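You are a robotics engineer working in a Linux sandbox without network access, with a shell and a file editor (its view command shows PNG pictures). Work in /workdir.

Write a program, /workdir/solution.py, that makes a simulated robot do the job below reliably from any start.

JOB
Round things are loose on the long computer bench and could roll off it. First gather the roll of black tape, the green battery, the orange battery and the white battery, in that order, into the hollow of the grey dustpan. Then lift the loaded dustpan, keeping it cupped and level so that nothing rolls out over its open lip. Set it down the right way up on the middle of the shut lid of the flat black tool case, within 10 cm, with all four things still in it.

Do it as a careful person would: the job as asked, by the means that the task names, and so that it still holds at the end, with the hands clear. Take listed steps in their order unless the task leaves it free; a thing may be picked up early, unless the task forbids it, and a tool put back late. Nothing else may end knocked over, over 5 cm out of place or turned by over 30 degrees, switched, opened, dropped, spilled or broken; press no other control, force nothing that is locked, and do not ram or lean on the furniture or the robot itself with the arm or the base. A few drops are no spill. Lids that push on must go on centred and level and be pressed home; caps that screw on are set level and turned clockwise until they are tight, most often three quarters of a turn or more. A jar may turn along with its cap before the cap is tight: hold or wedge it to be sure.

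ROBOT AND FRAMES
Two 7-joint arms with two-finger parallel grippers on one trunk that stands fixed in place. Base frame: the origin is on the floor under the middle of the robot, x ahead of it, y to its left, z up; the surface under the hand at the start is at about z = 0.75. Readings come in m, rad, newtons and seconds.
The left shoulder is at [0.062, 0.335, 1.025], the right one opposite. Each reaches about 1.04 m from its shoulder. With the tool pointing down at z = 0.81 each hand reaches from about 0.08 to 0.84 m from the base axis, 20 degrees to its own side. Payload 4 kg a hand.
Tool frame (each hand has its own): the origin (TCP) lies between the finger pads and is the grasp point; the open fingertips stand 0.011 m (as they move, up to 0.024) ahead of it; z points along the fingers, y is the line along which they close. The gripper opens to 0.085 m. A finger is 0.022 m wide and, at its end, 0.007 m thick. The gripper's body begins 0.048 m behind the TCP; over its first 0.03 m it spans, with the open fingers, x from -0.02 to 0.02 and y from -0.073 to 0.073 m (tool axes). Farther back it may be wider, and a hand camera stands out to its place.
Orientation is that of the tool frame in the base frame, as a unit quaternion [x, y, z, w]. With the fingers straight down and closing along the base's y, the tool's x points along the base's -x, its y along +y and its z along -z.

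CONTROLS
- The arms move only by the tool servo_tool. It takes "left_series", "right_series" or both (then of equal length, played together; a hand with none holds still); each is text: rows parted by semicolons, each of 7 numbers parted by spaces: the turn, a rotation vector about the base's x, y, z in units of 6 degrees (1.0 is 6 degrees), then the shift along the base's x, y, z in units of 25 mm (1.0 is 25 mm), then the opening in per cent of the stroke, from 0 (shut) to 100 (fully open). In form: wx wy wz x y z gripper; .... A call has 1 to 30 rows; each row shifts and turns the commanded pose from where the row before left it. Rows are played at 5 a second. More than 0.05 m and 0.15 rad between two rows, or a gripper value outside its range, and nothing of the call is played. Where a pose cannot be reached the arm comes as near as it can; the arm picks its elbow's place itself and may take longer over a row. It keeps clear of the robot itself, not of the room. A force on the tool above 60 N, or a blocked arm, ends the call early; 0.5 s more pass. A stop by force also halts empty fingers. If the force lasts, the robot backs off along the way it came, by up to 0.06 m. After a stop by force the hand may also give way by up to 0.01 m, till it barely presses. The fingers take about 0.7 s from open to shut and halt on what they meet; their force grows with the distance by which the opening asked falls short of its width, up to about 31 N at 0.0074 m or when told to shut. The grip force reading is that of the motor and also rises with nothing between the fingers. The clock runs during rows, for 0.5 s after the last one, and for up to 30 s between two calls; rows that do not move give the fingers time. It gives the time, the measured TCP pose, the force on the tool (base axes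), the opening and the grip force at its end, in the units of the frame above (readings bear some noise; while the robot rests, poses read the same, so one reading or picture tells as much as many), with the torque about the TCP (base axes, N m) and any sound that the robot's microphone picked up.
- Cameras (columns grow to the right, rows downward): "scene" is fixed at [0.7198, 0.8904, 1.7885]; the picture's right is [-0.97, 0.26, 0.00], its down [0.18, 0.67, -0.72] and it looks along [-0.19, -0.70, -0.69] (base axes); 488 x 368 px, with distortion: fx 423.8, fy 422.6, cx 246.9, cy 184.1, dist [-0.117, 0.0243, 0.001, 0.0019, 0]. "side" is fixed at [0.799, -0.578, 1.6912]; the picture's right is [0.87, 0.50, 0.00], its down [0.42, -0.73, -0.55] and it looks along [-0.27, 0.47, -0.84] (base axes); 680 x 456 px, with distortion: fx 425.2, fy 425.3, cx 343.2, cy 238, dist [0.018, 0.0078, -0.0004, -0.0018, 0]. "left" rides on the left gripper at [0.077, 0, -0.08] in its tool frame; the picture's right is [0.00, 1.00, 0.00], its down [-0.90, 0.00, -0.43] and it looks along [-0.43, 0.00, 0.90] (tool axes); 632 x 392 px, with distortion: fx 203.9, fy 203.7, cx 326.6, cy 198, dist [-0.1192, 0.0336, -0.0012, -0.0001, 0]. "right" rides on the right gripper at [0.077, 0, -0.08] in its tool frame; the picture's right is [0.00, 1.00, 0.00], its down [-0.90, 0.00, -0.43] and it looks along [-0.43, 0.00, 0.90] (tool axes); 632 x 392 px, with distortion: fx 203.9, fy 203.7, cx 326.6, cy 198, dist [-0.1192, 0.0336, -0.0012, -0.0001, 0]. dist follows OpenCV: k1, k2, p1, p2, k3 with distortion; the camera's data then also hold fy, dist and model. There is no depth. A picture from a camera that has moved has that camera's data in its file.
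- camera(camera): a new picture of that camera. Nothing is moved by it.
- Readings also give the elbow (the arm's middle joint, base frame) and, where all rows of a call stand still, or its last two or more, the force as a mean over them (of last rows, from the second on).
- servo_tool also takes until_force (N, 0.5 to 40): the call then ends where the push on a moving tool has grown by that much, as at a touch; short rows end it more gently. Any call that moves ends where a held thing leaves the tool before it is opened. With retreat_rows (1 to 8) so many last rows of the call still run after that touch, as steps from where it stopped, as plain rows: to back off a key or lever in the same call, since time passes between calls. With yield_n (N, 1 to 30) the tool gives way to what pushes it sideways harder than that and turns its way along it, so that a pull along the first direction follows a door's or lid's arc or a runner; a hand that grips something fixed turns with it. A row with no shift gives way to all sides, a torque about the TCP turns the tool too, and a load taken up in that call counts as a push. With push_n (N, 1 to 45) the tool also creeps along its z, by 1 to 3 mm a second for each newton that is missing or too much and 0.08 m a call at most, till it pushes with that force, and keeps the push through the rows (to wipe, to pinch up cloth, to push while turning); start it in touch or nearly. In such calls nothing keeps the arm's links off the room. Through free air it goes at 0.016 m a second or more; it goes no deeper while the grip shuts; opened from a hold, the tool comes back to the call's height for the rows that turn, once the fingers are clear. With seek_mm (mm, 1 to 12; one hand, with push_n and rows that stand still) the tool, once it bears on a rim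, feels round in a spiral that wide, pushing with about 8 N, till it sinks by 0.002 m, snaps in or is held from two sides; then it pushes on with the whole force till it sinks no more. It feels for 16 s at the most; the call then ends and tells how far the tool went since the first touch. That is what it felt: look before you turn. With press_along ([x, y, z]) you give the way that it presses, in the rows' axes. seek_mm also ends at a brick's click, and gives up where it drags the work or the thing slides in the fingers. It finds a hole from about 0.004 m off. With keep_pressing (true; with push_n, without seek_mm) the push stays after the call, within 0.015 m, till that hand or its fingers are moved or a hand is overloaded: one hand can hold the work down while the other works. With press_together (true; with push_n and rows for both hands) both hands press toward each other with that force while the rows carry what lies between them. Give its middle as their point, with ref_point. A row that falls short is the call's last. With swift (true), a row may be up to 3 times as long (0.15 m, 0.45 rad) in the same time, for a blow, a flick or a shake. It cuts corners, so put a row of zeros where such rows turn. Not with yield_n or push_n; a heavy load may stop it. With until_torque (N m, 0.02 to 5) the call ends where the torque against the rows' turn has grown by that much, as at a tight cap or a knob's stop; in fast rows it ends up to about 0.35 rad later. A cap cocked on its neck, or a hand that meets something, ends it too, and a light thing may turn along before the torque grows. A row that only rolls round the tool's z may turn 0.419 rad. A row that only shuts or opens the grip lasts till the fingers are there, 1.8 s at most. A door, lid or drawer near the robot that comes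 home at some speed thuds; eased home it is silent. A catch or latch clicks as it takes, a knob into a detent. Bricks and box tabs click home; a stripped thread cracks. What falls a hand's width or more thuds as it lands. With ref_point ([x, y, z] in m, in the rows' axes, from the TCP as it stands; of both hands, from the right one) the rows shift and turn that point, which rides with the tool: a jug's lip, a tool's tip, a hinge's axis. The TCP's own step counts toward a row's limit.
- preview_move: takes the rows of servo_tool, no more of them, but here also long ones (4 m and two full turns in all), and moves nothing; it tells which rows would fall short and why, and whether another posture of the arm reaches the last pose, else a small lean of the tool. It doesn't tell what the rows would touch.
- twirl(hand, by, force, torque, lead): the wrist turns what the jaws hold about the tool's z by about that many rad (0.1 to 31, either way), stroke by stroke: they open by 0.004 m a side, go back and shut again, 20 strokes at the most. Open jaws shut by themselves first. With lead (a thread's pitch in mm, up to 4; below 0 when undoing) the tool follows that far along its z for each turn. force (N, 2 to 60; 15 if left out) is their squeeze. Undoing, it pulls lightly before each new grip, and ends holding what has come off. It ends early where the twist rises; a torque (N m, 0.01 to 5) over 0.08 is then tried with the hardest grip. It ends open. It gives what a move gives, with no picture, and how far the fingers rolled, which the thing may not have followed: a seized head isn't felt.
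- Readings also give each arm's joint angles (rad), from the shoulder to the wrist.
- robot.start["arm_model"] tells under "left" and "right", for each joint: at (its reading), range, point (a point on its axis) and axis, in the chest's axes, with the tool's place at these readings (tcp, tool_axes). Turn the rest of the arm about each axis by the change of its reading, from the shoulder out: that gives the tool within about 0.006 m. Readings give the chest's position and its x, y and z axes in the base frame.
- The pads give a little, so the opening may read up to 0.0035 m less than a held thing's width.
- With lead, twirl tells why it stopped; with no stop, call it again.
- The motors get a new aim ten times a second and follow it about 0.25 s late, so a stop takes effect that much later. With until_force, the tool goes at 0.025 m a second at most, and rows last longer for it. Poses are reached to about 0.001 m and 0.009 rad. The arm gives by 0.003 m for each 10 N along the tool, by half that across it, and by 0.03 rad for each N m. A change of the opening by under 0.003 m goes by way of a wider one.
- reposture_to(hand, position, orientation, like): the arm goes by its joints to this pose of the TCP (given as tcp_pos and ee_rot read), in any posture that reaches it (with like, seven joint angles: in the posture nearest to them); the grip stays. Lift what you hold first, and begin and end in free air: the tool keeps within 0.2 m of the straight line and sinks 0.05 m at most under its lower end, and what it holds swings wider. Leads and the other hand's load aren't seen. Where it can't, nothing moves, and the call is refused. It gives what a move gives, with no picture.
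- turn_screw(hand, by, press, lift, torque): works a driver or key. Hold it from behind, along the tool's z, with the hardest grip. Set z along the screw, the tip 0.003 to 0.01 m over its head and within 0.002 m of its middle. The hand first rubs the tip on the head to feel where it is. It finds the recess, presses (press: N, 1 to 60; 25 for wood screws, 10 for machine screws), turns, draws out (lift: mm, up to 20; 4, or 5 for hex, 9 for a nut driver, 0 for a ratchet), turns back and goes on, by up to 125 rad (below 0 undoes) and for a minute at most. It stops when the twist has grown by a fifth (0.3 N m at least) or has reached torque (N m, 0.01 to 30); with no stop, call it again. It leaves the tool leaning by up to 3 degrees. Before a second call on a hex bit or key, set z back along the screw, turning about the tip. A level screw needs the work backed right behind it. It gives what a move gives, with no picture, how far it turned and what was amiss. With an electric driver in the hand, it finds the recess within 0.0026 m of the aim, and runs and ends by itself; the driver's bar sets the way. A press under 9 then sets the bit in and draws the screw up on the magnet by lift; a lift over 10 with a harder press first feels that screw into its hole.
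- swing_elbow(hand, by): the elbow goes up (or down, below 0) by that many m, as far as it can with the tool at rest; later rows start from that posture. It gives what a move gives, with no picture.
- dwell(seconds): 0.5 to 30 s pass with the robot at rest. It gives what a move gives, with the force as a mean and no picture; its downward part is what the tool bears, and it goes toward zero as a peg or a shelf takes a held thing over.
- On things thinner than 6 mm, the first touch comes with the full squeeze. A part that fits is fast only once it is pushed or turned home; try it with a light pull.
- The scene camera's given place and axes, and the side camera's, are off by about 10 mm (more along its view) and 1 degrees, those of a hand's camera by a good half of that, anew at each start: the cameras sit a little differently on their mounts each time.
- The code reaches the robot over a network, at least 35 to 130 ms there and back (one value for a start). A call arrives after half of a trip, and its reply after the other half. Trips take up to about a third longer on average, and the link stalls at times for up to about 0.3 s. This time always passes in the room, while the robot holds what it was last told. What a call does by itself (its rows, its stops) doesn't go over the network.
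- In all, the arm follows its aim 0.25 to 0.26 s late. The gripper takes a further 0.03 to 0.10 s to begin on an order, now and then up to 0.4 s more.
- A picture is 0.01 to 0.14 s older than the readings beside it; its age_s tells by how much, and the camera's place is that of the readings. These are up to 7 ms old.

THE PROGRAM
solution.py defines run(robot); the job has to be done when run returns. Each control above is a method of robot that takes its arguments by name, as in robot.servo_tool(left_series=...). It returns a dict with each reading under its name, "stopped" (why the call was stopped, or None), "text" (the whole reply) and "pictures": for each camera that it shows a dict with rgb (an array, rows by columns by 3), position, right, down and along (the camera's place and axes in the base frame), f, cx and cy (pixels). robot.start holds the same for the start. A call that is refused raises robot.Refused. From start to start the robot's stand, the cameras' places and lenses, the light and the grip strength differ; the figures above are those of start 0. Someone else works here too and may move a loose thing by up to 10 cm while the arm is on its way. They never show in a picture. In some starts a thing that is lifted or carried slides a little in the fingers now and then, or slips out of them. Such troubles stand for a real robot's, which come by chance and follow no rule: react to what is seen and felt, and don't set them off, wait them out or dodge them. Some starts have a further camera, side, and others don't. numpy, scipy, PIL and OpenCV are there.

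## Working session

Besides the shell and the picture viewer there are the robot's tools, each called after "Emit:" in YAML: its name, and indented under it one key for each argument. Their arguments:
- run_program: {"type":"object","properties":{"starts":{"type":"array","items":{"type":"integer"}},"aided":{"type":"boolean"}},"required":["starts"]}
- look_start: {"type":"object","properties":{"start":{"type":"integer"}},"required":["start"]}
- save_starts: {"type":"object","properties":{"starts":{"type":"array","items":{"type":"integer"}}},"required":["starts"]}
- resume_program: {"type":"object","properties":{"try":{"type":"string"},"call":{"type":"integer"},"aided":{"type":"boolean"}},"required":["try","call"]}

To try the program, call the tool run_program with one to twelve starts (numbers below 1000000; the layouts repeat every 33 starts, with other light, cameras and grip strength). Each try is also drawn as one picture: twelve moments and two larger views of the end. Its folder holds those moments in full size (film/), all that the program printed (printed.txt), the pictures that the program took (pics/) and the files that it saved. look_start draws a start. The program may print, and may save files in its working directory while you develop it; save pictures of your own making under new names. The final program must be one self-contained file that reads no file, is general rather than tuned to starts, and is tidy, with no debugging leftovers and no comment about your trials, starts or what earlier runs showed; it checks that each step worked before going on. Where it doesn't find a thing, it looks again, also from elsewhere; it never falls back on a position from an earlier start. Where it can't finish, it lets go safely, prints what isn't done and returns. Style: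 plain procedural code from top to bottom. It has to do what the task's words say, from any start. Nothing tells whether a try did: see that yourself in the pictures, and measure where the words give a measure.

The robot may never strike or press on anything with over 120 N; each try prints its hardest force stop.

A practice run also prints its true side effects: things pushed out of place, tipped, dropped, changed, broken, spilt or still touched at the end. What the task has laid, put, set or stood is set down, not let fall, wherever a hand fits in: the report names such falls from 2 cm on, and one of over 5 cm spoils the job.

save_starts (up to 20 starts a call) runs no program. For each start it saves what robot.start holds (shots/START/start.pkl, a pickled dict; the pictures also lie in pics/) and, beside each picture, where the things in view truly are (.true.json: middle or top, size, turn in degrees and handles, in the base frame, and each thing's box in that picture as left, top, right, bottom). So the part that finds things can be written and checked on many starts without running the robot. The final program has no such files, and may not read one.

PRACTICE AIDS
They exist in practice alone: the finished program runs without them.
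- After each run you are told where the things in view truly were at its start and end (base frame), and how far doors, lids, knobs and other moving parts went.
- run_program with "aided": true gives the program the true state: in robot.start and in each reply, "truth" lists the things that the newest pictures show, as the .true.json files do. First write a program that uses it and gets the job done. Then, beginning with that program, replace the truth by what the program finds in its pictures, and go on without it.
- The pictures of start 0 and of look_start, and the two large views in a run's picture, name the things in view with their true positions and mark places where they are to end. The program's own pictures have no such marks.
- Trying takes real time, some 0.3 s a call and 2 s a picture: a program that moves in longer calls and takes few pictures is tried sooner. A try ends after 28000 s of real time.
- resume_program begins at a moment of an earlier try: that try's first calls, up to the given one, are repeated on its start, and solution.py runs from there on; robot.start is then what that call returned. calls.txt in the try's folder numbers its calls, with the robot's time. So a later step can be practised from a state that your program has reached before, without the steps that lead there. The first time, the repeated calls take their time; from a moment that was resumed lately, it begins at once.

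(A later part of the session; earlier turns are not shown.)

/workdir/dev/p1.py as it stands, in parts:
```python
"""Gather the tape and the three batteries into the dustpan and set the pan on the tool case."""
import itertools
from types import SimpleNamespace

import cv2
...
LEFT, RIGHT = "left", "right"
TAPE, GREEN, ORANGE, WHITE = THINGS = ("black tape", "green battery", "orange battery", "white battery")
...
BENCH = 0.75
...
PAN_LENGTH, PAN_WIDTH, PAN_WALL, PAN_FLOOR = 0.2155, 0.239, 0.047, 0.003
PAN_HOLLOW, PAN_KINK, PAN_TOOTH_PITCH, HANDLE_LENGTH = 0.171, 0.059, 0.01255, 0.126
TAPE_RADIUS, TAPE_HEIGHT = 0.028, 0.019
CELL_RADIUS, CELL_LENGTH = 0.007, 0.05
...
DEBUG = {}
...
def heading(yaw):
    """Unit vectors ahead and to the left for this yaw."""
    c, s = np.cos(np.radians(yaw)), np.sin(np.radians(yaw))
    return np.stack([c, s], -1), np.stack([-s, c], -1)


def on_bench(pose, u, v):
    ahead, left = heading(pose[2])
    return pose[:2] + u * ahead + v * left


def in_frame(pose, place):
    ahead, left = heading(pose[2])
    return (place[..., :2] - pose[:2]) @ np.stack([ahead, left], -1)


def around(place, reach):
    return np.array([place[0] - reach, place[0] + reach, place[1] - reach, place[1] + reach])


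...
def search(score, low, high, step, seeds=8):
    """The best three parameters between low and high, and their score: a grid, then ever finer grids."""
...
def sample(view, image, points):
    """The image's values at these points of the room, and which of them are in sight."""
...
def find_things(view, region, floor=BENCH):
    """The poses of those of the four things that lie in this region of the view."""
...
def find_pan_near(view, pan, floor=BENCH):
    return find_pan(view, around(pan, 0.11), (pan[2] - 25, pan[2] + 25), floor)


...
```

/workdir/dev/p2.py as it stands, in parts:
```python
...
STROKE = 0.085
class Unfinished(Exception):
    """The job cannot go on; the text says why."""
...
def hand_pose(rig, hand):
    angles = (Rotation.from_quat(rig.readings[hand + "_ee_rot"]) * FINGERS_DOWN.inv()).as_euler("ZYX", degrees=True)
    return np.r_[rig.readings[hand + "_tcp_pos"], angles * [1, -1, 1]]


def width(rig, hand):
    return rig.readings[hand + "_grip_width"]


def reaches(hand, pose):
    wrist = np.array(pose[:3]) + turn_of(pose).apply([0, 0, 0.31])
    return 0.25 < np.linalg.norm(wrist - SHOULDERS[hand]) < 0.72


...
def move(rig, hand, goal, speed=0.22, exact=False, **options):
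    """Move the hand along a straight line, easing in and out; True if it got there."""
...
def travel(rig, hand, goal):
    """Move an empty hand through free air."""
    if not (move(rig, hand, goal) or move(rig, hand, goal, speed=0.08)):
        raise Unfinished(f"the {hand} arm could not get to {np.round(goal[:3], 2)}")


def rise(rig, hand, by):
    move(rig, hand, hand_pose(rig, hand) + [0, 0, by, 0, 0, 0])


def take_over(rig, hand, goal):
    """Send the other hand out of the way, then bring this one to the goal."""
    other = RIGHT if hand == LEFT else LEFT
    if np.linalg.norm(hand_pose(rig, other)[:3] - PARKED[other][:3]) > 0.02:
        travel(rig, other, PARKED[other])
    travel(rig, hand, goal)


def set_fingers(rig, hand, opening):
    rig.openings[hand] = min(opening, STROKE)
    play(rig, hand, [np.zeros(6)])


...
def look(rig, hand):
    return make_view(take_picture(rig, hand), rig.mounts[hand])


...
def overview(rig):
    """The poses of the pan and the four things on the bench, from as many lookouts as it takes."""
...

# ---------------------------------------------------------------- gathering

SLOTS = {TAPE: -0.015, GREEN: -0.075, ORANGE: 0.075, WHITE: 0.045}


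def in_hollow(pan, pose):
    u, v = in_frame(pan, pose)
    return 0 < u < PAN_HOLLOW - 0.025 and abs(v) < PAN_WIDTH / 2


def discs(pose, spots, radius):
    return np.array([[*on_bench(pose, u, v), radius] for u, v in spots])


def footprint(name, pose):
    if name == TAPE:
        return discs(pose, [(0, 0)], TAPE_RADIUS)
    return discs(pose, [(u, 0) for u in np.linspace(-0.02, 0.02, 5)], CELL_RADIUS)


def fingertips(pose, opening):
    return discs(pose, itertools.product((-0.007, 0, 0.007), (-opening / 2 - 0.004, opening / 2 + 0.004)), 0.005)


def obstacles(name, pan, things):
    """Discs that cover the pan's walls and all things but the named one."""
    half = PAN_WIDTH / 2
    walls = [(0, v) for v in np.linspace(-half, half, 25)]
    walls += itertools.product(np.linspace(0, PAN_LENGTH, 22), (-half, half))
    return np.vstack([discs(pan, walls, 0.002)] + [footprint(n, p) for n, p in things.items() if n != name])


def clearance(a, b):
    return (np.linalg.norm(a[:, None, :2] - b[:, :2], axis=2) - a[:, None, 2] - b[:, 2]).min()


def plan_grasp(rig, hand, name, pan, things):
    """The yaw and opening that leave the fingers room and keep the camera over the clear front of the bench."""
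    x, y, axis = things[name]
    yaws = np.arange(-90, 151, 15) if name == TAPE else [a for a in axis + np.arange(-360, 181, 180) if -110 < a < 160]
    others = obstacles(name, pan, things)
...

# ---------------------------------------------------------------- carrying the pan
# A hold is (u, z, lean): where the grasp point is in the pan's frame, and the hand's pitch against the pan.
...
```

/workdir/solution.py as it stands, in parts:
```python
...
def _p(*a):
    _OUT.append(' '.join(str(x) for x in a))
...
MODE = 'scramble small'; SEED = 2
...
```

```bash
cd /workdir && sed -n '149,196p' runs/014_start44/log.txt | cut -c1-250
```

```text
266 r let_go [ 0.551 -0.287  0.905 -4.357 -0.119  0.11 ] True e [ 3.2 -1.1 -1.4 -0.   0.1  0.1] F [0.8, 0.4, 0.4] M [0.0, 0.0, 0.02] w 0.0107  
268 r overview [ 0.47 -0.2   1.04  0.    8.    0.  ] True e [-1.9 -1.4  0.9 -0.3 -0.2  0. ] F [-0.2, -0.2, -0.8] M [-0.03, -0.01, 0.04] w 0.0107  
PIC 28 right overview<do_job<run<run<<module> pan [0.455, -0.325, 0.782] -4.0 tilt 0 [0.75, 0.814]
  outline pan [ 0.409 -0.321 -4.35 ] 0.82 e [ 0.2  0.5 -0.3] 
  outline tape [ 0.468 -0.342 -7.5  ] 0.98 e
  things black 0.93 [ 0.468 -0.342 -7.5  ] e[-1. -0.] | green 0.80 [  0.463  -0.402 174.   ] e[-2. -1.] | orang 0.79 [  0.556  -0.25  174.   ] e[-0.  1.] | white 0.82 [  0.569  -0.196 180.   ] e[-1.  1.] |
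278 r pick_up [ 0.569 -0.196  0.86   0.     0.     0.   ] True e [-2.   2.2 -0.2  0.3  0.1 -0.2] F [0.3, 0.2, 0.5] M [-0.01, 0.02, -0.02] w 0.042  
PIC 29 right pick_up<fetch<do_job<run<run<<modu pan [0.455, -0.325, 0.782] -4.0 tilt 0 [0.75, 0.814]
  things black 0.33 | green 0.00 | orang 0.76 [  0.55   -0.251 174.   ] e[-6. -0.] | white 0.87 [  0.565  -0.197 174.   ] e[-5. -0.] |
280 r pick_up [ 0.565 -0.197  0.826 -6.     0.     0.   ] True e [ 0.7  2.2  1.8  0.  -0.   0.1] F [0.3, -0.5, -0.2] M [0.01, 0.0, -0.01] w 0.042  
285 r pick_up [ 0.565 -0.197  0.776 -6.     0.     0.   ] True e [-0.3 -0.7  0.2  0.2 -0.2 -0.2] F [-0.4, -1.7, 4.4] M [-0.15, -0.06, 0.0] w 0.0422  
  fingers 0 0.0172 27.1 [1.5, 0.3, 7.2] 
292 r put_in_pan [ 0.566 -0.195  0.825 -5.044  0.     0.   ] True e [-2.4 -1.  -7.5 -0.7 -0.   0.7] F [0.7, 0.1, -2.3] M [0.4, -0.25, 0.03] w 0.0172  
292 r put_in_pan [ 0.569 -0.195  0.825 -5.044  0.     0.   ] True e [ 0.1  0.7  0.8 -0.2 -0.2  0.1] F [0.0, 0.2, -4.5] M [0.45, -0.25, 0.03] w 0.0183  
293 r put_in_pan [ 0.569 -0.195  0.825 -4.35   0.     0.   ] True e [ 1.1  0.4 -0.  -0.  -0.   0.1] F [1.2, -0.5, -3.1] M [0.39, -0.17, 0.01] w 0.0192  
297 r let_go [ 0.57  -0.195  0.774 -4.357 -0.004  0.115] False e [ 0.   0.1  5.1  0.5 -0.2 -0.6] F [0.3, -1.2, 0.4] M [0.09, 0.1, 0.11] w 0.0165 STOP stopped in row 10 (right hand): the force on the tool changed by as much as was asked; the commanded
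  fingers 0.028 0.0281 0.0 [-0.7, 0.2, -0.6] 
299 r let_go [ 0.57  -0.195  0.859 -3.899 -0.214 -0.466] True e [0.6 0.9 0.5 0.  0.1 0. ] F [-0.4, -0.7, -0.2] M [-0.02, 0.03, 0.03] w 0.0281  
301 r overview [ 0.47 -0.2   1.04  0.    8.    0.  ] True e [-1.  -4.1 -2.4 -0.4 -0.1 -0.2] F [-1.0, 0.4, 0.1] M [-0.01, 0.02, 0.0] w 0.0281  
PIC 30 right overview<do_job<run<run<<module> pan [0.462, -0.316, 0.782] -4.0 tilt 0 [0.75, 0.814]
  outline pan [ 0.416 -0.313 -3.6  ] 0.83 e [ 0.3 -0.3  0.4] 
  outline tape [ 0.479 -0.333  2.95 ] 0.98 e
  things black 0.94 [ 0.479 -0.333  2.95 ] e[-1. -1.] | green 0.82 [  0.475  -0.43  174.   ] e[-1. -0.] | orang 0.76 [  0.545  -0.435 174.   ] e[ 0. -3.] | white 0.76 [  0.574  -0.193 174.   ] e[-0.  1.] |
311 r pick_up [ 0.574 -0.193  0.86  -6.     0.     0.   ] True e [ 0.6  3.8  1.9  0.3  0.1 -0.1] F [1.5, 0.2, 0.3] M [-0.01, 0.07, 0.0] w 0.0421  
PIC 31 right pick_up<fetch<do_job<run<run<<modu pan [0.462, -0.316, 0.782] -4.0 tilt 0 [0.75, 0.814]
  things black 0.39 | green 0.00 | orang 0.02 | white 0.81 [  0.571  -0.193 180.   ] e[-3.  1.] |
313 r pick_up [ 0.571 -0.193  0.826  0.     0.     0.   ] True e [ 0.9  0.9  0.1  0.1 -0.1  0.2] F [-0.3, -0.3, 1.3] M [0.03, 0.04, 0.0] w 0.0421  
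317 r pick_up [ 0.571 -0.193  0.776  0.     0.     0.   ] True e [-0.4 -0.6  0.  -0.1  0.2 -0.6] F [-0.8, -1.3, 2.3] M [-0.06, -0.01, 0.01] w 0.0425  
  fingers 0 0.0163 27.3 [-1.7, -0.4, 5.6] 
324 r put_in_pan [ 0.571 -0.193  0.825 -0.344  0.     0.   ] True e [ 0.2 -1.5 -2.8  0.2  0.1  0.7] F [0.6, -0.1, -4.4] M [0.49, -0.23, 0.0] w 0.0175  
324 r put_in_pan [ 0.574 -0.193  0.825 -0.344  0.     0.   ] True e [-0.2  0.5 -0.4  0.2 -0.   0.1] F [-0.2, -0.1, -3.3] M [0.43, -0.21, 0.01] w 0.0175  
325 r put_in_pan [ 0.574 -0.193  0.825 -3.6    0.     0.   ] True e [ 0.3  0.3 -0.8 -0.4 -0.2 -0.1] F [0.9, 0.4, -4.0] M [0.47, -0.23, -0.01] w 0.0182  
327 r put_in_pan [ 0.559 -0.277  0.825 -3.6    0.     0.   ] True e [-0.5 -0.  -0.8  0.2  0.2  0. ] F [-0.3, 0.3, -3.5] M [0.46, -0.28, 0.05] w 0.0182  
329 r put_in_pan [ 0.479 -0.272  0.825 -3.6    0.     0.   ] True e [ 2.9 -0.8  3.1  1.8 -0.3 -0.2] F [5.9, 0.9, -3.1] M [0.41, 0.1, 0.82] w 0.0218  
331 r let_go [ 0.482 -0.273  0.774 -1.834 -0.34  -0.235] False e [-1.6  1.2 20.5 -0.5  0.2 -0.2] F [2.7, -0.8, -1.3] M [0.19, -0.16, 0.39] w 0.0173 STOP stopped in row 8 (right hand): the force on the tool changed by as much as was asked; the command
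  fingers 0.028 0.0284 0.0 [-0.4, -0.5, -0.9] 
333 r let_go [ 0.479 -0.272  0.875 -3.786 -0.313 -0.928] True e [-1.8 -0.6 -0.8  0.   0.1 -0.1] F [-0.2, -0.5, -0.1] M [-0.02, -0.05, 0.02] w 0.0284  
335 r overview [ 0.47 -0.2   1.04  0.    8.    0.  ] True e [-0.8  0.8  0.8  0.2 -0.1  0.3] F [0.0, 0.0, 0.3] M [-0.03, -0.06, 0.0] w 0.0284  
PIC 32 right overview<do_job<run<run<<module> pan [0.391, -0.402, 0.811] 2.0 tilt 10 [0.75, 0.872]
  outline pan None 0.46 e  
  things black 0.49 | green 0.75 [  0.404  -0.481 192.   ] e[-13. -22.] | orang 0.75 [  0.469  -0.528 192.   ] e[ -4. -17.] | white 0.86 [  0.481  -0.268 186.   ] e[-2.  1.] |
348 r overview [ 0.42 -0.42  1.02  0.    8.    0.  ] True e [ 2.8  1.1  0.8 -0.2  0.1 -0.1] F [0.1, -0.2, -0.8] M [0.0, 0.03, -0.01] w 0.0284  
PIC 33 right overview<do_job<run<run<<module> pan [0.391, -0.402, 0.811] 2.0 tilt 10 [0.75, 0.872]
  outline pan [ 0.337 -0.411  2.65 ] 0.57 e [-7.9 -7.6  0.6] PROPPED
  outline tape [ 0.406 -0.415  1.2  ] 0.92 e
  things black 0.88 [ 0.406 -0.415  1.2  ] e[-8. -0.] | green 0.80 [  0.409  -0.463 186.   ] e[-8. -4.] | orang 0.80 [  0.472  -0.517 186.   ] e[-1. -6.] | white 0.47 |
360 r pick_up [ 0.469 -0.528  0.86  12.     0.     0.   ] True e [-2.3 -2.3 -1.   0.3 -0.3  0.2] F [-0.2, -0.6, 0.1] M [0.02, 0.02, 0.01] w 0.0426  
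PIC 34 right pick_up<fetch<do_job<run<run<<modu pan [0.391, -0.402, 0.811] 2.0 tilt 10 [0.75, 0.872]
```

```bash
cd /workdir && cat dev/stress.py dev/build_stress.sh
```

```text
# ======== stress scenarios (development only) ========
import random as _rd
_S = dict(n={}, plan=None)
_play = play
def play(rig, hand, steps, **options):
    names = [f.name for f in _tb.extract_stack()]
    for key in list(_S['plan'] or {}):
        where, within, count = key
        if where in names and within in names and len(steps) > 3 and rig.openings[hand] == 0 and 'let_go' not in names:
            _S['n'][key] = _S['n'].get(key, 0) + 1
            if _S['n'][key] == count:
                del _S['plan'][key]
                k = _rd.randint(len(steps) // 3, 2 * len(steps) // 3); w = width(rig, hand)
                rows = [np.r_[s[:3] / 6, s[3:] / 0.025, (100 * min(w + 0.012, STROKE) / STROKE if i >= k else 0)] for i, s in enumerate(steps)]
                rows += [np.r_[np.zeros(6), 100 * min(w + 0.012, STROKE) / STROKE], np.zeros(7)]
                _p('!!! DROP', key, 'row', k, 'of', len(steps), hand_pose(rig, hand))
                for first in range(0, len(rows), 30):
                    series = "; ".join(" ".join(f"{number:.4f}" for number in row) for row in rows[first:first + 30])
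                    rig.readings = rig.robot.servo_tool(**{hand + "_series": series})
                return not rig.readings['stopped']
    return _play(rig, hand, steps, **options)
_survey2 = survey
def survey(rig):
    _survey2(rig)
    _rd.seed(int(abs(rig.robot.start['left_tcp_pos'][0]) * 1e4) + SEED)
    if 'scramble' in MODE:
        pan, things = overview(rig)
        for name in THINGS:
            height, size = (BENCH + 0.023, 2 * TAPE_RADIUS) if name == TAPE else (BENCH + 0.026, 2 * CELL_RADIUS)
            if _rd.random() < 0.5: continue
            for _ in range(1000):
                a, d = _rd.uniform(0, 360), _rd.uniform(0.05, 0.1)
                new = np.r_[things[name][:2] + d * heading(a)[0], things[name][2]]
                if clearance(footprint(name, new), obstacles(name, pan, things)) > 0.012 and new[0] > rig.edge + 0.033 and new[0] < 0.63 and new[1] < 0.06 and not in_hollow(pan, new) and in_frame(pan, new)[1] > 0.12: break
            if pick_up(rig, RIGHT, name, pan, things, height, size):
                p = hand_pose(rig, RIGHT); yaw = np.clip(p[3] + _rd.uniform(-60, 60), -100, 150)
                rise(rig, RIGHT, 0.04); move(rig, RIGHT, (*new[:2], height + 0.04, yaw)); move(rig, RIGHT, (*new[:2], height - 0.002, yaw), speed=0.04, until_force=3)
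                things[name] = np.r_[new[:2], new[2] + yaw - p[3]]
            let_go(rig, RIGHT); _p('!!! MOVED', name, things[name])
            if rig.openings[RIGHT] == STROKE or rig.openings[RIGHT] < 0.02: pan, things = overview(rig)
        grip = grip_pan(rig, RIGHT, pan)
        if grip is not None:
            for _ in range(1000):
                a, d = _rd.uniform(0, 360), _rd.uniform(0.04, 0.1)
                new = np.r_[pan[:2] + d * heading(a)[0], _rd.uniform(-20, 20)]
                if new[0] > pan[0] + 0.005 and new[0] < pan[0] + 0.06 and clearance(obstacles(None, new, {}), np.vstack([footprint(n, p) for n, p in things.items()])) > 0.01 and all(in_frame(new, p)[1] > 0.12 for p in things.values()): break
            else: new = pan
            ok = carry_pan(rig, grip, grip.pan, BENCH + 0.03) and carry_pan(rig, grip, new, BENCH + 0.03, until_force=5)
            end_carry(rig, grip, ok and set_pan_down(rig, grip, BENCH)); _p('!!! MOVED pan', new, ok)
    plan = {}
    if 'small' in MODE:
        for k in _rd.sample(range(1, 24), 3): plan[('put_in_pan', 'fetch', k)] = 1
    if 'low' in MODE:
        plan[('carry_pan', 'do_job', _rd.randint(6, 12))] = 1
    if 'high' in MODE:
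        plan[('carry_pan', 'place_on_case', _rd.randint(1, 6))] = 1
    _S['plan'] = plan; _p('!!! PLAN', plan)
cd /workdir; cat dev/p1.py dev/p2.py dev/hook.py > solution.py; echo "MODE = '$1'; SEED = ${2:-0}" >> solution.py; cat dev/stress.py >> solution.py; python3 -c "import ast;ast.parse(open('solution.py').read())"
```

```bash
cd /workdir && grep -hE "^[0-9]+ [lr] put_in_pan" runs/008_*/log.txt runs/009_*/log.txt | python3 -c "
import sys,re,numpy as np
M=[];F=[];W=[]
for l in sys.stdin:
    if 'STOP' in l: continue
    m=re.search(r'F \[(.*?)\] M \[(.*?)\] w ([\d.]+)',l)
    F.append([float(x) for x in m[1].split(',')]);M.append([float(x) for x in m[2].split(',')]);W.append(float(m[3]))
M=np.array(M);F=np.array(F);W=np.array(W)
print(len(M),np.percentile(np.linalg.norm(M,axis=1),[50,90,99,100]),np.percentile(F[:,2],[0,1,50,99,100]))
print(np.percentile(W[W<0.03],[0,1,50,99,100]),np.percentile(W[W>0.03],[0,1,50,99,100]))
"
```

```text
492 [0.03162278 0.05196152 0.07286262 0.09273618] [-1.9   -1.5   -0.3    0.809  1.   ]
[0.0132 0.0132 0.0136 0.0143 0.0143] [0.0555 0.0555 0.0559 0.0563 0.0563]
```

```bash
cd /workdir && cp dev/p2.py dev/p2_v2.py && cp dev/p1.py dev/p1_v2.py && python3 - <<'EOF'
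s=open('dev/p2.py').read()
a=s.index("# ---------------------------------------------------------------- gathering")
b=s.index("# ---------------------------------------------------------------- carrying the pan")
new='''# ---------------------------------------------------------------- gathering
# A grasp is the hand's turn and shift against the thing, the opening that it comes with, the width that it
# then holds and its height. The better ones come first; a battery beside a wall is gripped by its ends.

Grasp = namedtuple("Grasp", "turn shift opening size height")
TAPE_GRASPS = [Grasp(0, 0, opening, 2 * TAPE_RADIUS, BENCH + 0.023) for opening in (STROKE, 0.072)]
CELL_GRASPS = [Grasp(0, 0, opening, 2 * CELL_RADIUS, BENCH + 0.026) for opening in (0.042, 0.026)]
CELL_GRASPS += [Grasp(90, 0.005, 0.074, CELL_LENGTH, BENCH + 0.023)]
SLOTS = {TAPE: -0.015, GREEN: -0.075, ORANGE: 0.075, WHITE: 0.045}


def in_hollow(pan, pose):
    u, v = in_frame(pan, pose)
    return 0 < u < PAN_HOLLOW - 0.025 and abs(v) < PAN_WIDTH / 2


def discs(pose, spots, radius):
    return np.array([[*on_bench(pose, u, v), radius] for u, v in spots])


def footprint(name, pose):
    if name == TAPE:
        return discs(pose, [(0, 0)], TAPE_RADIUS)
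    return discs(pose, [(u, 0) for u in np.linspace(-0.02, 0.02, 5)], CELL_RADIUS)


def jaws(pose, opening):
    """Discs that cover the fingertips and the ground between them."""
    spots = itertools.product((-0.007, 0, 0.007), (opening / 2 + 0.004) * np.linspace(-1, 1, 15))
    return discs(pose, spots, 0.005)


def obstacles(name, pan, things):
    """Discs that cover the pan's walls and all things but the named one."""
    half = PAN_WIDTH / 2
    walls = [(0, v) for v in np.linspace(-half, half, 49)]
    walls += itertools.product(np.linspace(0, PAN_LENGTH, 44), (-half, half))
    return np.vstack([discs(pan, walls, 0.002)] + [footprint(n, p) for n, p in things.items() if n != name])


def clearance(a, b):
    return (np.linalg.norm(a[:, None, :2] - b[:, :2], axis=2) - a[:, None, 2] - b[:, 2]).min()


def plan_grasp(rig, hand, name, pan, things):
    """The hand's (x, y, yaw) and the grasp that leave the fingers room and keep the camera over the clear bench."""
    place, axis = things[name][:2], things[name][2]
    others, choices = obstacles(name, pan, things), []
    for rank, grasp in enumerate(TAPE_GRASPS if name == TAPE else CELL_GRASPS):
        yaws = np.arange(-90, 151, 15) if name == TAPE else axis + grasp.turn + np.arange(-540, 181, 180)
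        for yaw in yaws[(yaws > -110) & (yaws < 160)]:
            pose = np.r_[place + grasp.shift * heading(yaw)[0], yaw]
            room = min(clearance(jaws(pose, grasp.opening), others), 0.008)
            camera = on_bench(pose, 0.1, 0)[0]
            overhang = max(camera - 0.68, rig.edge - camera, 0)
            twist = abs(yaw - (0 if name == TAPE or hand == LEFT else 40))
            choices.append((room - overhang - 0.0015 * rank - 1e-5 * twist, pose, grasp))
    return max(choices, key=lambda choice: choice[0])[1:]


def plan_slot(name, grasp, pan, things):
    """A free place (u, v) deep in the pan. Batteries go in lengthwise, so that they cannot roll to the lip."""
    others = obstacles(name, pan, things)

    def merit(slot):
        pose = np.r_[on_bench(pan, *slot), pan[2]]
        needed = np.vstack([footprint(name, pose), jaws(pose + [0, 0, grasp.turn], grasp.size + 0.011)])
        return 20 * min(clearance(needed, others), 0.002) - np.hypot(slot[0] - 0.06, slot[1] - SLOTS[name])

    return max(itertools.product(np.arange(0.06, 0.121, 0.01), np.arange(-0.08, 0.081, 0.005)), key=merit)


def holds(rig, hand, size):
    return abs(width(rig, hand) - size) < 0.005


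def carries_alone(rig, hand, grasp):
    """True while the thing is in the fingers and nothing heavier has come along with it."""
    return holds(rig, hand, grasp.size) and np.linalg.norm(rig.readings[hand + "_moment"]) < 0.25


def pick_up(rig, hand, name, pan, things):
    """Look at the thing from close by and grip it; returns the grasp, or None."""
    for _ in range(3):
        (x, y, yaw), grasp = plan_grasp(rig, hand, name, pan, things)
        rig.openings[hand], expected = grasp.opening, things[name]
        take_over(rig, hand, (x, y, BENCH + 0.11, yaw))
        near = find_things(look(rig, hand), around(expected, 0.07))
        if name not in near:
            return None
        things.update(near)
        if np.linalg.norm((things[name] - expected)[:2]) < 0.015:
            break
    else:
        return None
    (x, y, yaw), grasp = plan_grasp(rig, hand, name, pan, things)
    rig.openings[hand] = grasp.opening
    travel(rig, hand, (x, y, grasp.height + 0.05, yaw))
    if not move(rig, hand, (x, y, grasp.height, yaw), speed=0.05, exact=True, until_force=6):
        if hand_pose(rig, hand)[2] > grasp.height + 0.005:
            return None
    set_fingers(rig, hand, 0)
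    return grasp if holds(rig, hand, grasp.size) else None


def put_in_pan(rig, hand, name, grasp, pan, things):
    """Carry the held thing in low over the shallow end of the pan's wall and lower it till it touches."""
    start = hand_pose(rig, hand)
    u, v = in_frame(pan, start)
    level = grasp.height + (0.07 if u < 0.02 and abs(v) < PAN_WIDTH / 2 + 0.03 else 0.049)
    gate = on_bench(pan, 0.15, np.clip(v, -0.17, 0.17))
    slot, yaw = plan_slot(name, grasp, pan, things), pan[2] + grasp.turn
    route = [(*start[:2], level, start[3]), (*gate, level, start[3]), (*gate, level, yaw),
             (*on_bench(pan, 0.14, slot[1]), level, yaw), (*on_bench(pan, *slot), level, yaw)]
    if not all(move(rig, hand, pose, speed=0.12) and carries_alone(rig, hand, grasp) for pose in route):
        return
    again = find_pan_near(look(rig, hand), pan)
    pan = pan if again is None else again
    over_slot = (*on_bench(pan, *slot), level, pan[2] + grasp.turn)
    if not move(rig, hand, over_slot, speed=0.08, exact=True):
        return
    move(rig, hand, (*over_slot[:2], grasp.height - 0.003, over_slot[3]), speed=0.04, until_force=3)
    if holds(rig, hand, grasp.size) and hand_pose(rig, hand)[2] > grasp.height + PAN_FLOOR + 0.012:
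        if all(move(rig, hand, pose, speed=0.12) for pose in [over_slot, *route[::-1]]):
            move(rig, hand, start, speed=0.04, until_force=3)


def let_go(rig, hand):
    """Set down what the hand still holds, open it a little and lift it clear."""
    pose = hand_pose(rig, hand)
    if rig.openings[hand] == 0 and width(rig, hand) > 0.005 and pose[2] > BENCH + 0.035:
        move(rig, hand, (*pose[:2], BENCH + 0.024, *pose[3:]), speed=0.04, until_force=4)
    if rig.openings[hand] == 0:
        set_fingers(rig, hand, width(rig, hand) + 0.011)
    rise(rig, hand, 0.08)


def fetch(rig, name, pan, things):
    """One attempt at putting a thing into the pan; the next overview tells how it went."""
    places = (things[name][:2], on_bench(pan, 0.15, 0))
    hands = [hand for hand in (RIGHT, LEFT) if all(reaches(hand, (*place, BENCH + 0.08)) for place in places)]
    if not hands:
        raise Unfinished(f"no arm reaches both the {name} and the dustpan")
    grasp = pick_up(rig, hands[0], name, pan, things)
    if grasp is not None:
        put_in_pan(rig, hands[0], name, grasp, pan, things)
    let_go(rig, hands[0])


'''
open('dev/p2.py','w').write(s[:a]+new+s[b:])
p=open('dev/p1.py').read()
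p=p.replace("import itertools\nfrom types","import itertools\nfrom collections import namedtuple\nfrom types")
open('dev/p1.py','w').write(p)

t=open('dev/stress.py').read()
t=t.replace("            height, size = (BENCH + 0.023, 2 * TAPE_RADIUS) if name == TAPE else (BENCH + 0.026, 2 * CELL_RADIUS)\n","")
t=t.replace("            if pick_up(rig, RIGHT, name, pan, things, height, size):\n","            g = pick_up(rig, RIGHT, name, pan, things)\n            if g:\n                height = g.height\n")
t=t.replace("    plan = {}\n","""    if 'wall' in MODE:
        pan, things = overview(rig)
        for name, u in zip(_rd.sample(THINGS[1:], 2), (0.06, 0.165)):
            g = pick_up(rig, RIGHT, name, pan, things)
            if g:
                gap = _rd.uniform(0.0, 0.012); new = on_bench(pan, u + _rd.uniform(-0.01, 0.01), PAN_WIDTH / 2 + 0.008 + gap); yaw = pan[2] + _rd.uniform(-1, 1) * gap * 1000
                rise(rig, RIGHT, 0.04); far = on_bench(pan, u, PAN_WIDTH / 2 + 0.03)
                move(rig, RIGHT, (*far, g.height + 0.04, yaw)); move(rig, RIGHT, (*far, g.height - 0.002, yaw), speed=0.04, until_force=3)
                let_go(rig, RIGHT)
                set_fingers(rig, RIGHT, 0); back = on_bench(pan, u, PAN_WIDTH / 2 + 0.07)
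                move(rig, RIGHT, (*back, g.height + 0.06, yaw - 0)); move(rig, RIGHT, (*back, g.height + 0.002, yaw), speed=0.05, exact=True)
                move(rig, RIGHT, (*on_bench(pan, u, PAN_WIDTH / 2 + 0.024 + gap), g.height + 0.002, yaw), speed=0.02, until_force=3)
                move(rig, RIGHT, (*back, g.height + 0.02, yaw)); rig.openings[RIGHT] = 0.03; rise(rig, RIGHT, 0.08)
                _p('!!! MOVED', name, 'gap', round(gap, 4), 'u', u)
            pan, things = overview(rig)
    plan = {}
""")
open('dev/stress.py','w').write(t)
EOF
sh dev/build_stress.sh "wall" 1 && python3 - <<'EOF'
import time, numpy as np
from types import SimpleNamespace as S
import solution as s
rig=S(edge=0.331)
pan=np.array([0.409,-0.321,-4.35])
for gap in (0,0.003,0.006,0.009,0.012,0.016,0.02,0.03):
  for rot in (0,30,90):
    v=s.PAN_WIDTH/2+0.007+gap+0.025*np.sin(np.radians(rot))
    th={s.WHITE:np.r_[s.on_bench(pan,0.146,v),174+rot]}
    t=time.time(); p,g=s.plan_grasp(rig,s.RIGHT,s.WHITE,pan,th)
    print(gap,rot,np.round(p,3),g.turn,g.opening,round(s.clearance(s.jaws(p,g.opening),s.obstacles(s.WHITE,pan,th)),4),round(time.time()-t,3))
t=time.time();print(s.plan_slot(s.WHITE,s.CELL_GRASPS[2],pan,{s.TAPE:np.r_[s.on_bench(pan,.06,-.015),0],s.ORANGE:np.r_[s.on_bench(pan,.06,.075),pan[2]]}),time.time()-t)
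t=time.time();print(s.plan_slot(s.WHITE,s.CELL_GRASPS[0],pan,{s.TAPE:np.r_[s.on_bench(pan,.06,-.015),0],s.ORANGE:np.r_[s.on_bench(pan,.06,.075),pan[2]]}),time.time()-t)
EOF
```

```text
0 0 [ 0.565 -0.201 84.   ] 90 0.074 -0.003 0.007
0 30 [ 0.565 -0.193 24.   ] 0 0.026 -0.0043 0.006
0 90 [ 0.566 -0.181 84.   ] 0 0.042 0.0173 0.007
0.003 0 [ 0.565 -0.198 84.   ] 90 0.074 -0.0 0.006
0.003 30 [ 0.565 -0.19  24.   ] 0 0.026 -0.0021 0.006
0.003 90 [ 0.566 -0.178 84.   ] 0 0.042 0.0203 0.007
0.006 0 [ 0.565 -0.195 84.   ] 90 0.074 0.0029 0.006
0.006 30 [ 0.566 -0.187 24.   ] 0 0.026 0.0006 0.006
0.006 90 [ 0.567 -0.175 84.   ] 0 0.042 0.0233 0.007
0.009 0 [ 0.565 -0.192 84.   ] 90 0.074 0.0059 0.006
0.009 30 [ 0.566 -0.185 24.   ] 0 0.026 0.0035 0.006
0.009 90 [ 0.567 -0.172 84.   ] 0 0.042 0.0263 0.007
0.012 0 [ 0.566 -0.189 84.   ] 90 0.074 0.0089 0.006
0.012 30 [ 0.566 -0.182 24.   ] 0 0.026 0.0064 0.006
0.012 90 [ 0.567 -0.169 84.   ] 0 0.042 0.0293 0.007
0.016 0 [ 0.566 -0.185 84.   ] 90 0.074 0.0129 0.006
0.016 30 [ 0.566 -0.178 24.   ] 0 0.026 0.0104 0.006
0.016 90 [ 0.567 -0.165 84.   ] 0 0.042 0.0333 0.007
0.02 0 [ 0.566 -0.181 84.   ] 90 0.074 0.0169 0.006
0.02 30 [ 0.567 -0.174 24.   ] 0 0.042 0.0072 0.006
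0.02 90 [ 0.568 -0.161 84.   ] 0 0.042 0.0373 0.007
0.03 0 [ 0.566 -0.176 -6.   ] 0 0.026 0.0129 0.006
0.03 30 [ 0.567 -0.164 24.   ] 0 0.042 0.0172 0.006
0.03 90 [ 0.568 -0.151 84.   ] 0 0.042 0.0473 0.007
(np.float64(0.06), np.float64(0.04500000000000011)) 0.1688845157623291
(np.float64(0.06), np.float64(0.040000000000000105)) 0.1670513153076172
```

Emit:
run_program:
  starts: [46,47,48]
  aided: true

```text
start 46: the program ran to its end; ended at 413 s after 204 calls; force stops 0; side effects: none; picture: runs/015_start46/film.png
truly, at the start (base frame, m): insulating tape middle [0.43, 0.1, 0.759], turned -90.0 degrees; dustpan top [0.48, -0.291, 0.755], turned 0.0 degrees; green cell middle [0.406, -0.065, 0.757], turned -10.0 degrees; orange cell middle [0.521, 0.046, 0.757], turned -20.0 degrees; white cell middle [0.533, -0.062, 0.757], turned 30.0 degrees; dustpan middle [0.442, -0.291, 0.782], turned 0.0 degrees; tool case lid middle [0.792, 0.415, 0.811], turned to -0.0 degrees (shut 0.0, open 100.0); monitor middle [0.781, -0.302, 0.942], turned -95.0 degrees; cable plug middle [0.457, 0.208, 0.754], turned -55.0 degrees; thin data cable middle [0.531, 0.278, 0.752]; black meter probe middle [0.695, -0.154, 0.757], turned 145.0 degrees; red meter probe middle [0.679, 0.144, 0.757], turned 125.0 degrees; strap buckle middle [0.642, 0.288, 0.757], turned -66.0 degrees; red test lead middle [0.678, -0.027, 0.757]; monitor cord middle [0.86, -0.26, 0.864]; far yellow multimeter dial dial middle [0.805, -0.092, 0.793], turned to 0.0 degrees (shut 0.0, open 120.0)
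truly, at the end (base frame, m): insulating tape middle [0.767, 0.401, 0.841], turned -90.0 degrees; dustpan top [0.79, 0.418, 0.833], turned 0.0 degrees; green cell middle [0.77, 0.362, 0.839], turned 91.0 degrees; orange cell middle [0.765, 0.529, 0.839], turned -85.0 degrees; white cell middle [0.8, 0.477, 0.839], turned 89.0 degrees; dustpan middle [0.752, 0.418, 0.86], turned 0.0 degrees; tool case lid middle [0.792, 0.415, 0.811], turned to -0.0 degrees (shut 0.0, open 100.0); black tool case middle [0.779, 0.414, 0.771], turned -87.0 degrees; strap buckle middle [0.642, 0.288, 0.757], turned -66.0 degrees; mouse cord middle [0.623, 0.539, 0.753]; blue card reader middle [0.78, 0.278, 0.77], turned -87.0 degrees; mouse middle [0.482, 0.501, 0.768], turned -78.0 degrees; thin data cable middle [0.531, 0.278, 0.752]; power bank middle [0.786, 0.193, 0.762], turned -85.0 degrees; red meter probe middle [0.679, 0.144, 0.757], turned 125.0 degrees; rear black meter probe middle [0.883, 0.206, 0.757], turned 89.0 degrees
truly, parts that move: tool case lid turns from 0 (shut) to 100 (open) degrees: -0 at the start, -0 to -0 on the way, -0 at the end; far yellow multimeter dial dial turns from 0 (shut) to 120 (open) degrees: 0 at the start, 0 to 0 on the way, 0 at the end; near yellow multimeter dial dial turns from 0 (shut) to 120 (open) degrees: 0 at the start, 0 to 0 on the way, 0 at the end; monitor power button slides from 0 (shut) to 3 (open) mm: -0 at the start, -0 to -0 on the way, -0 at the end
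Done: the dustpan stands on the tool case with all four things in it.

start 47: the program ran to its end; ended at 426 s after 204 calls; force stops 0; side effects: none; picture: runs/015_start47/film.png
truly, at the start (base frame, m): insulating tape middle [0.43, 0.05, 0.759], turned -90.0 degrees; dustpan top [0.48, -0.341, 0.755], turned 0.0 degrees; green cell middle [0.406, -0.115, 0.757], turned -10.0 degrees; orange cell middle [0.521, -0.004, 0.757], turned -20.0 degrees; white cell middle [0.533, -0.112, 0.757], turned 30.0 degrees; dustpan middle [0.442, -0.341, 0.782], turned 0.0 degrees; tool case lid middle [0.792, 0.365, 0.811], turned to -0.0 degrees (shut 0.0, open 100.0); cable plug middle [0.457, 0.158, 0.754], turned -55.0 degrees; thin data cable middle [0.531, 0.228, 0.752]; strap buckle middle [0.642, 0.238, 0.757], turned -66.0 degrees; red meter probe middle [0.679, 0.094, 0.757], turned 125.0 degrees; monitor middle [0.781, -0.352, 0.942], turned -95.0 degrees; red test lead middle [0.678, -0.077, 0.757]; power bank middle [0.786, 0.143, 0.762], turned -85.0 degrees; near yellow multimeter dial dial middle [0.792, -0.023, 0.793], turned to 0.0 degrees (shut 0.0, open 120.0)
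truly, at the end (base frame, m): insulating tape middle [0.768, 0.344, 0.841], turned -90.0 degrees; dustpan top [0.791, 0.36, 0.833], turned 0.0 degrees; green cell middle [0.771, 0.284, 0.839], turned -90.0 degrees; orange cell middle [0.764, 0.396, 0.839], turned -93.0 degrees; white cell middle [0.768, 0.38, 0.839], turned 89.0 degrees; dustpan middle [0.753, 0.36, 0.86], turned 0.0 degrees; tool case lid middle [0.792, 0.365, 0.811], turned to -0.0 degrees (shut 0.0, open 100.0); black tool case middle [0.779, 0.364, 0.771], turned -87.0 degrees; strap buckle middle [0.642, 0.238, 0.757], turned -66.0 degrees; blue card reader middle [0.78, 0.228, 0.77], turned -87.0 degrees; mouse cord middle [0.623, 0.489, 0.753]; thin data cable middle [0.531, 0.228, 0.752]; mouse middle [0.482, 0.451, 0.768], turned -78.0 degrees; power bank middle [0.786, 0.143, 0.762], turned -85.0 degrees; monitor power button middle [0.707, -0.565, 0.841], slid to -0.0 (shut 0.0, open 0.003); red meter probe middle [0.679, 0.094, 0.757], turned 125.0 degrees
truly, parts that move: tool case lid turns from 0 (shut) to 100 (open) degrees: -0 at the start, -0 to -0 on the way, -0 at the end; near yellow multimeter dial dial turns from 0 (shut) to 120 (open) degrees: 0 at the start, 0 to 0 on the way, 0 at the end; monitor power button slides from 0 (shut) to 3 (open) mm: -0 at the start, -0 to -0 on the way, -0 at the end; far yellow multimeter dial dial turns from 0 (shut) to 120 (open) degrees: 0 at the start, 0 to 0 on the way, 0 at the end
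Done: the dustpan stands on the tool case with all four things in it.

start 48: the program ran to its end; ended at 435 s after 222 calls; force stops 0; side effects: none; picture: runs/015_start48/film.png
truly, at the start (base frame, m): insulating tape middle [0.43, 0.0, 0.759], turned -90.0 degrees; dustpan top [0.48, -0.391, 0.755], turned 0.0 degrees; green cell middle [0.406, -0.165, 0.757], turned -10.0 degrees; orange cell middle [0.521, -0.054, 0.757], turned -20.0 degrees; white cell middle [0.533, -0.162, 0.757], turned 30.0 degrees; dustpan middle [0.442, -0.391, 0.782], turned 0.0 degrees; tool case lid middle [0.792, 0.315, 0.811], turned to -0.0 degrees (shut 0.0, open 100.0); cable plug middle [0.457, 0.108, 0.754], turned -55.0 degrees; monitor middle [0.781, -0.402, 0.942], turned -95.0 degrees; thin data cable middle [0.531, 0.178, 0.752]; strap buckle middle [0.642, 0.188, 0.757], turned -66.0 degrees; black meter probe middle [0.695, -0.254, 0.757], turned 145.0 degrees; red test lead middle [0.678, -0.127, 0.757]; red meter probe middle [0.679, 0.044, 0.757], turned 125.0 degrees; far yellow multimeter dial dial middle [0.805, -0.192, 0.793], turned to 0.0 degrees (shut 0.0, open 120.0); mouse middle [0.482, 0.401, 0.768], turned -78.0 degrees
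truly, at the end (base frame, m): insulating tape middle [0.769, 0.296, 0.841], turned -83.0 degrees; dustpan top [0.79, 0.311, 0.833], turned 0.0 degrees; green cell middle [0.768, 0.261, 0.838], turned 89.0 degrees; orange cell middle [0.766, 0.421, 0.839], turned 44.0 degrees; white cell middle [0.769, 0.375, 0.839], turned 90.0 degrees; dustpan middle [0.752, 0.311, 0.86], turned 0.0 degrees; tool case lid middle [0.792, 0.315, 0.811], turned to -0.0 degrees (shut 0.0, open 100.0); black tool case middle [0.779, 0.314, 0.771], turned -87.0 degrees; strap buckle middle [0.642, 0.188, 0.757], turned -66.0 degrees; mouse cord middle [0.623, 0.439, 0.753]; thin data cable middle [0.531, 0.178, 0.752]; mouse middle [0.482, 0.401, 0.768], turned -78.0 degrees; power bank middle [0.786, 0.093, 0.762], turned -85.0 degrees; red meter probe middle [0.679, 0.044, 0.757], turned 125.0 degrees; rear black meter probe middle [0.883, 0.106, 0.757], turned 89.0 degrees; cable plug middle [0.457, 0.108, 0.754], turned -55.0 degrees
truly, parts that move: tool case lid turns from 0 (shut) to 100 (open) degrees: -0 at the start, -0 to -0 on the way, -0 at the end; far yellow multimeter dial dial turns from 0 (shut) to 120 (open) degrees: 0 at the start, 0 to 0 on the way, 0 at the end; near yellow multimeter dial dial turns from 0 (shut) to 120 (open) degrees: 0 at the start, 0 to 0 on the way, 0 at the end; monitor power button slides from 0 (shut) to 3 (open) mm: -0 at the start, -0 to -0 on the way, -0 at the end
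Done: the dustpan stands on the tool case with all four things in it.
```

```bash
cd /workdir; python3 dev/sum.py runs/015_* | cut -c1-220; for r in runs/015_*; do echo $r; grep -E "fingers 0 |things.*" $r/log.txt | grep -E "fingers" | cut -c1-60 | tr '\n' ';'; echo; done
```

```text
015_start46 {'overvi': 8, 'pick_u': 6, 'put_in': 4, 'find_c': 1, 'grip_p': 3, 'track_': 18, 'case_s': 1, 'inspec': 1} real 979
   min pan:overvi=0.8 tape:overvi=0.95 black=0.83 green=0.73 orang=0.74 white=0.76 tape:pick_u=1.0 pan:put_in=0.48 case:find_c=0.41 pan:grip_p=0.73 track=0.72 case:case_s=0.37 pan:inspec=0.83 tape:inspec=0.88
   holds [('34', [0.1, -0.4, 0.4])]
   ! 13 green e 0. -5.
   ! 91 r survey [ 0.457 -0.143 0.774 6.169 0. 0. ] False e [ 0.7 1.3 5.2 0.1 -0.1 0.2] F [-0.2, 0.7, 0.6] M [-0.02, -0.02, 0.01] w 0.0141 STOP stopped in row 8 (right hand): the force on the tool changed by as much as w
   ! !!! MOVED green battery gap 0.0057 u 0.06
   ! 133 r survey [ 0.562 -0.149 0.774 -9.617 0. 0. ] False e [ 0.1 0.3 2.5 -0. 0.3 0. ] F [-0.3, 0.9, 0.0] M [0.01, 0.01, 0.02] w 0.014 STOP stopped in row 8 (right hand): the force on the tool changed by as much as was
   ! !!! MOVED orange battery gap 0.0104 u 0.165
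   ! !!! PLAN {}
   ! 22 pan:put_in e[5.4, -1.9, 0.5]
   ! 25 pan:put_in e[10.2, -16.9, 4.2]
   ! 29 green e-1. -5.
015_start47 {'overvi': 8, 'pick_u': 6, 'put_in': 4, 'find_c': 1, 'grip_p': 3, 'track_': 18, 'case_s': 1, 'inspec': 1} real 1014
   min pan:overvi=0.76 tape:overvi=0.93 black=0.75 green=0.75 orang=0.74 white=0.77 tape:pick_u=1.0 pan:put_in=0.46 case:find_c=0.51 pan:grip_p=0.64 track=0.73 case:case_s=0.39 pan:inspec=0.83 tape:inspec=0.91
   holds [('34', [0.0, -0.4, -0.4])]
   ! 95 r survey [ 0.456 -0.191 0.774 -0.841 0. 0. ] False e [ 0.5 0.5 5.3 0.2 -0.1 -0.2] F [0.1, -0.3, 0.9] M [-0.02, -0.03, -0.01] w 0.0141 STOP stopped in row 9 (right hand): the force on the tool changed by as much a
   ! !!! MOVED green battery gap 0.004 u 0.06
   ! 138 r survey [ 0.561 -0.197 0.774 3.565 0. 0. ] False e [ 1.2 0.6 2.9 -0.1 0.1 -0.1] F [-0.6, -0.3, 0.9] M [0.01, 0.03, 0.03] w 0.0137 STOP stopped in row 8 (right hand): the force on the tool changed by as much as 
   ! !!! MOVED orange battery gap 0.0073 u 0.165
   ! !!! PLAN {}
   ! 22 pan:put_in e[5.0, 0.6, -0.3]
   ! 25 pan:put_in propped 0.46
   ! 25 pan:put_in e[-0.9, 14.2, -2.9]
015_start48 {'overvi': 9, 'pick_u': 6, 'put_in': 4, 'grip_p': 6, 'track_': 23, 'find_c': 1, 'case_s': 1, 'inspec': 1} real 1059
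   min pan:overvi=0.64 tape:overvi=0.82 black=0.72 green=0.69 orang=0.75 white=0.73 tape:pick_u=1.0 pan:put_in=0.75 pan:grip_p=0.46 track=0.68 case:find_c=0.51 case:case_s=0.3 pan:inspec=0.8 tape:inspec=0.9
   holds [('33', [-0.1, 0.5, -0.1])]
   ! 13 white e-1. -4.
   ! 95 r survey [ 0.454 -0.241 0.774 3.569 0. 0. ] False e [ 0. 0.2 6.2 -0. -0. -0.2] F [-0.4, 1.1, 1.0] M [-0.03, 0.01, 0.01] w 0.0137 STOP stopped in row 8 (right hand): the force on the tool changed by as much as was
   ! !!! MOVED white battery gap 0.0105 u 0.06
   ! 15 green e-1. -4.
   ! !!! MOVED green battery gap 0.0096 u 0.165
   ! !!! PLAN {}
   ! 27 white e-4. -1.
   ! 42 white e-4.  0.
   ! 55 case:case_s None
runs/015_start46
  fingers 0 0.0141 32.5 [-0.2, 0.0, -0.2] ;  fingers 0 0.0 26.2 [0.3, 0.1, -0.4] ;  fingers 0 0.014 32.5 [-0.1, -0.7, 0.3] ;  fingers 0 0.0 26.4 [-0.7, 0.5, -0.1] ;  fingers 0 0.056 32.7 [-0.2, 0.7, 0.5] ;  fingers 0 0.0503 32.5 [-0.3, 0.3, 0.1] ;  fingers 0 0.0508 32.1 [1.4, -1.3, 3.3] ;  fingers 0 0.0137 32.7 [0.0, -0.4, 0.4] ;  fingers 0 0.0215 32.5 [1.1, -0.4, -0.9] ;
runs/015_start47
  fingers 0 0.0141 39.5 [-0.4, -0.1, 0.8] ;  fingers 0 0.0 32.4 [0.7, -0.2, 0.7] ;  fingers 0 0.0137 40.2 [0.5, 0.2, -0.1] ;  fingers 0 0.0 31.9 [-0.2, 0.0, 0.1] ;  fingers 0 0.0562 39.5 [0.4, 0.0, 0.2] ;  fingers 0 0.0504 39.2 [1.2, -0.5, 3.0] ;  fingers 0 0.0508 39.6 [0.6, -1.1, -0.1] ;  fingers 0 0.0137 39.6 [-0.2, -0.8, 0.8] ;  fingers 0 0.0214 39.7 [-1.0, -0.5, 0.3] ;
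runs/015_start48
  fingers 0 0.0137 43.9 [-0.9, 0.3, 0.3] ;  fingers 0 0.0001 31.4 [0.3, 0.5, 0.0] ;  fingers 0 0.0139 43.8 [-0.1, 0.2, -0.2] ;  fingers 0 0.0 32.3 [-0.4, 0.3, 1.0] ;  fingers 0 0.0559 43.4 [-0.1, 0.3, 0.5] ;  fingers 0 0.0136 44.7 [-0.3, -0.9, -0.4] ;  fingers 0 0.0134 44.3 [-0.1, 0.3, -0.1] ;  fingers 0 0.0137 43.5 [0.0, 0.1, -0.1] ;  fingers 0 0.0218 43.6 [-0.6, 0.9, 1.0] ;  fingers 0 0.0214 44.0 [1.1, -1.3, 0.5] ;
```

```bash
cd /workdir && python3 - <<'EOF'
s=open('dev/p2.py').read()
old="""    again = find_pan_near(look(rig, hand), pan)
    pan = pan if again is None else again
    over_slot"""
new="""    again = find_pan_near(look(rig, hand), pan) if grasp.turn == 0 else None
    pan = pan if again is None else again
    over_slot"""
assert old in s
open('dev/p2.py','w').write(s.replace(old,new))
EOF
cat > dev/build_final.sh <<'EOF'
cd /workdir; cat dev/p1.py dev/p2.py | sed '/DEBUG/d' > solution.py; python3 -c "import solution"; rm -rf __pycache__; md5sum solution.py
EOF
sh dev/build_final.sh; wc -l solution.py; awk 'length>120' solution.py; grep -nE "open\(|pickle|truth|DEBUG|print" solution.py; python3 - <<'EOF'
import ast
t=ast.parse(open('/workdir/solution.py').read())
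defs=set()
for n in t.body:
    if isinstance(n,(ast.FunctionDef,ast.ClassDef)): defs.add(n.name)
    elif isinstance(n,ast.Assign):
        for x in n.targets:
            for y in ast.walk(x):
                if isinstance(y,ast.Name): defs.add(y.id)
used={n.id for n in ast.walk(t) if isinstance(n,ast.Name) and isinstance(n.ctx,ast.Load)}
print('unused',defs-used)
import builtins
loc={a.arg for n in ast.walk(t) if isinstance(n,ast.arguments) for a in n.args+([n.kwarg] if n.kwarg else [])}|{n.id for n in ast.walk(t) if isinstance(n,ast.Name) and isinstance(n.ctx,ast.Store)}|{n.name for n in ast.walk(t) if isinstance(n,ast.FunctionDef)}
print('undefined',used-defs-loc-set(dir(builtins)))
EOF
```

```text
71a097477be973d2c4a725fda8e24ecf  solution.py
858 solution.py
497:def footprint(name, pose):
514:    return np.vstack([discs(pan, walls, 0.002)] + [footprint(n, p) for n, p in things.items() if n != name])
543:        needed = np.vstack([footprint(name, pose), jaws(pose + [0, 0, grasp.turn], grasp.size + 0.011)])
849:        print(f"Stopped: {problem}.")
854:        print(f"Not done: the {name} is not known to be in the dustpan.")
856:        print("Not done: the dustpan is not on the middle of the tool case.")
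858:        print("Done: the dustpan stands on the tool case with all four things in it.")
unused {'run'}
undefined {'problem', 'np', 'Rotation', 'namedtuple', 'SimpleNamespace', 'least_squares', 'itertools', 'cv2'}
```

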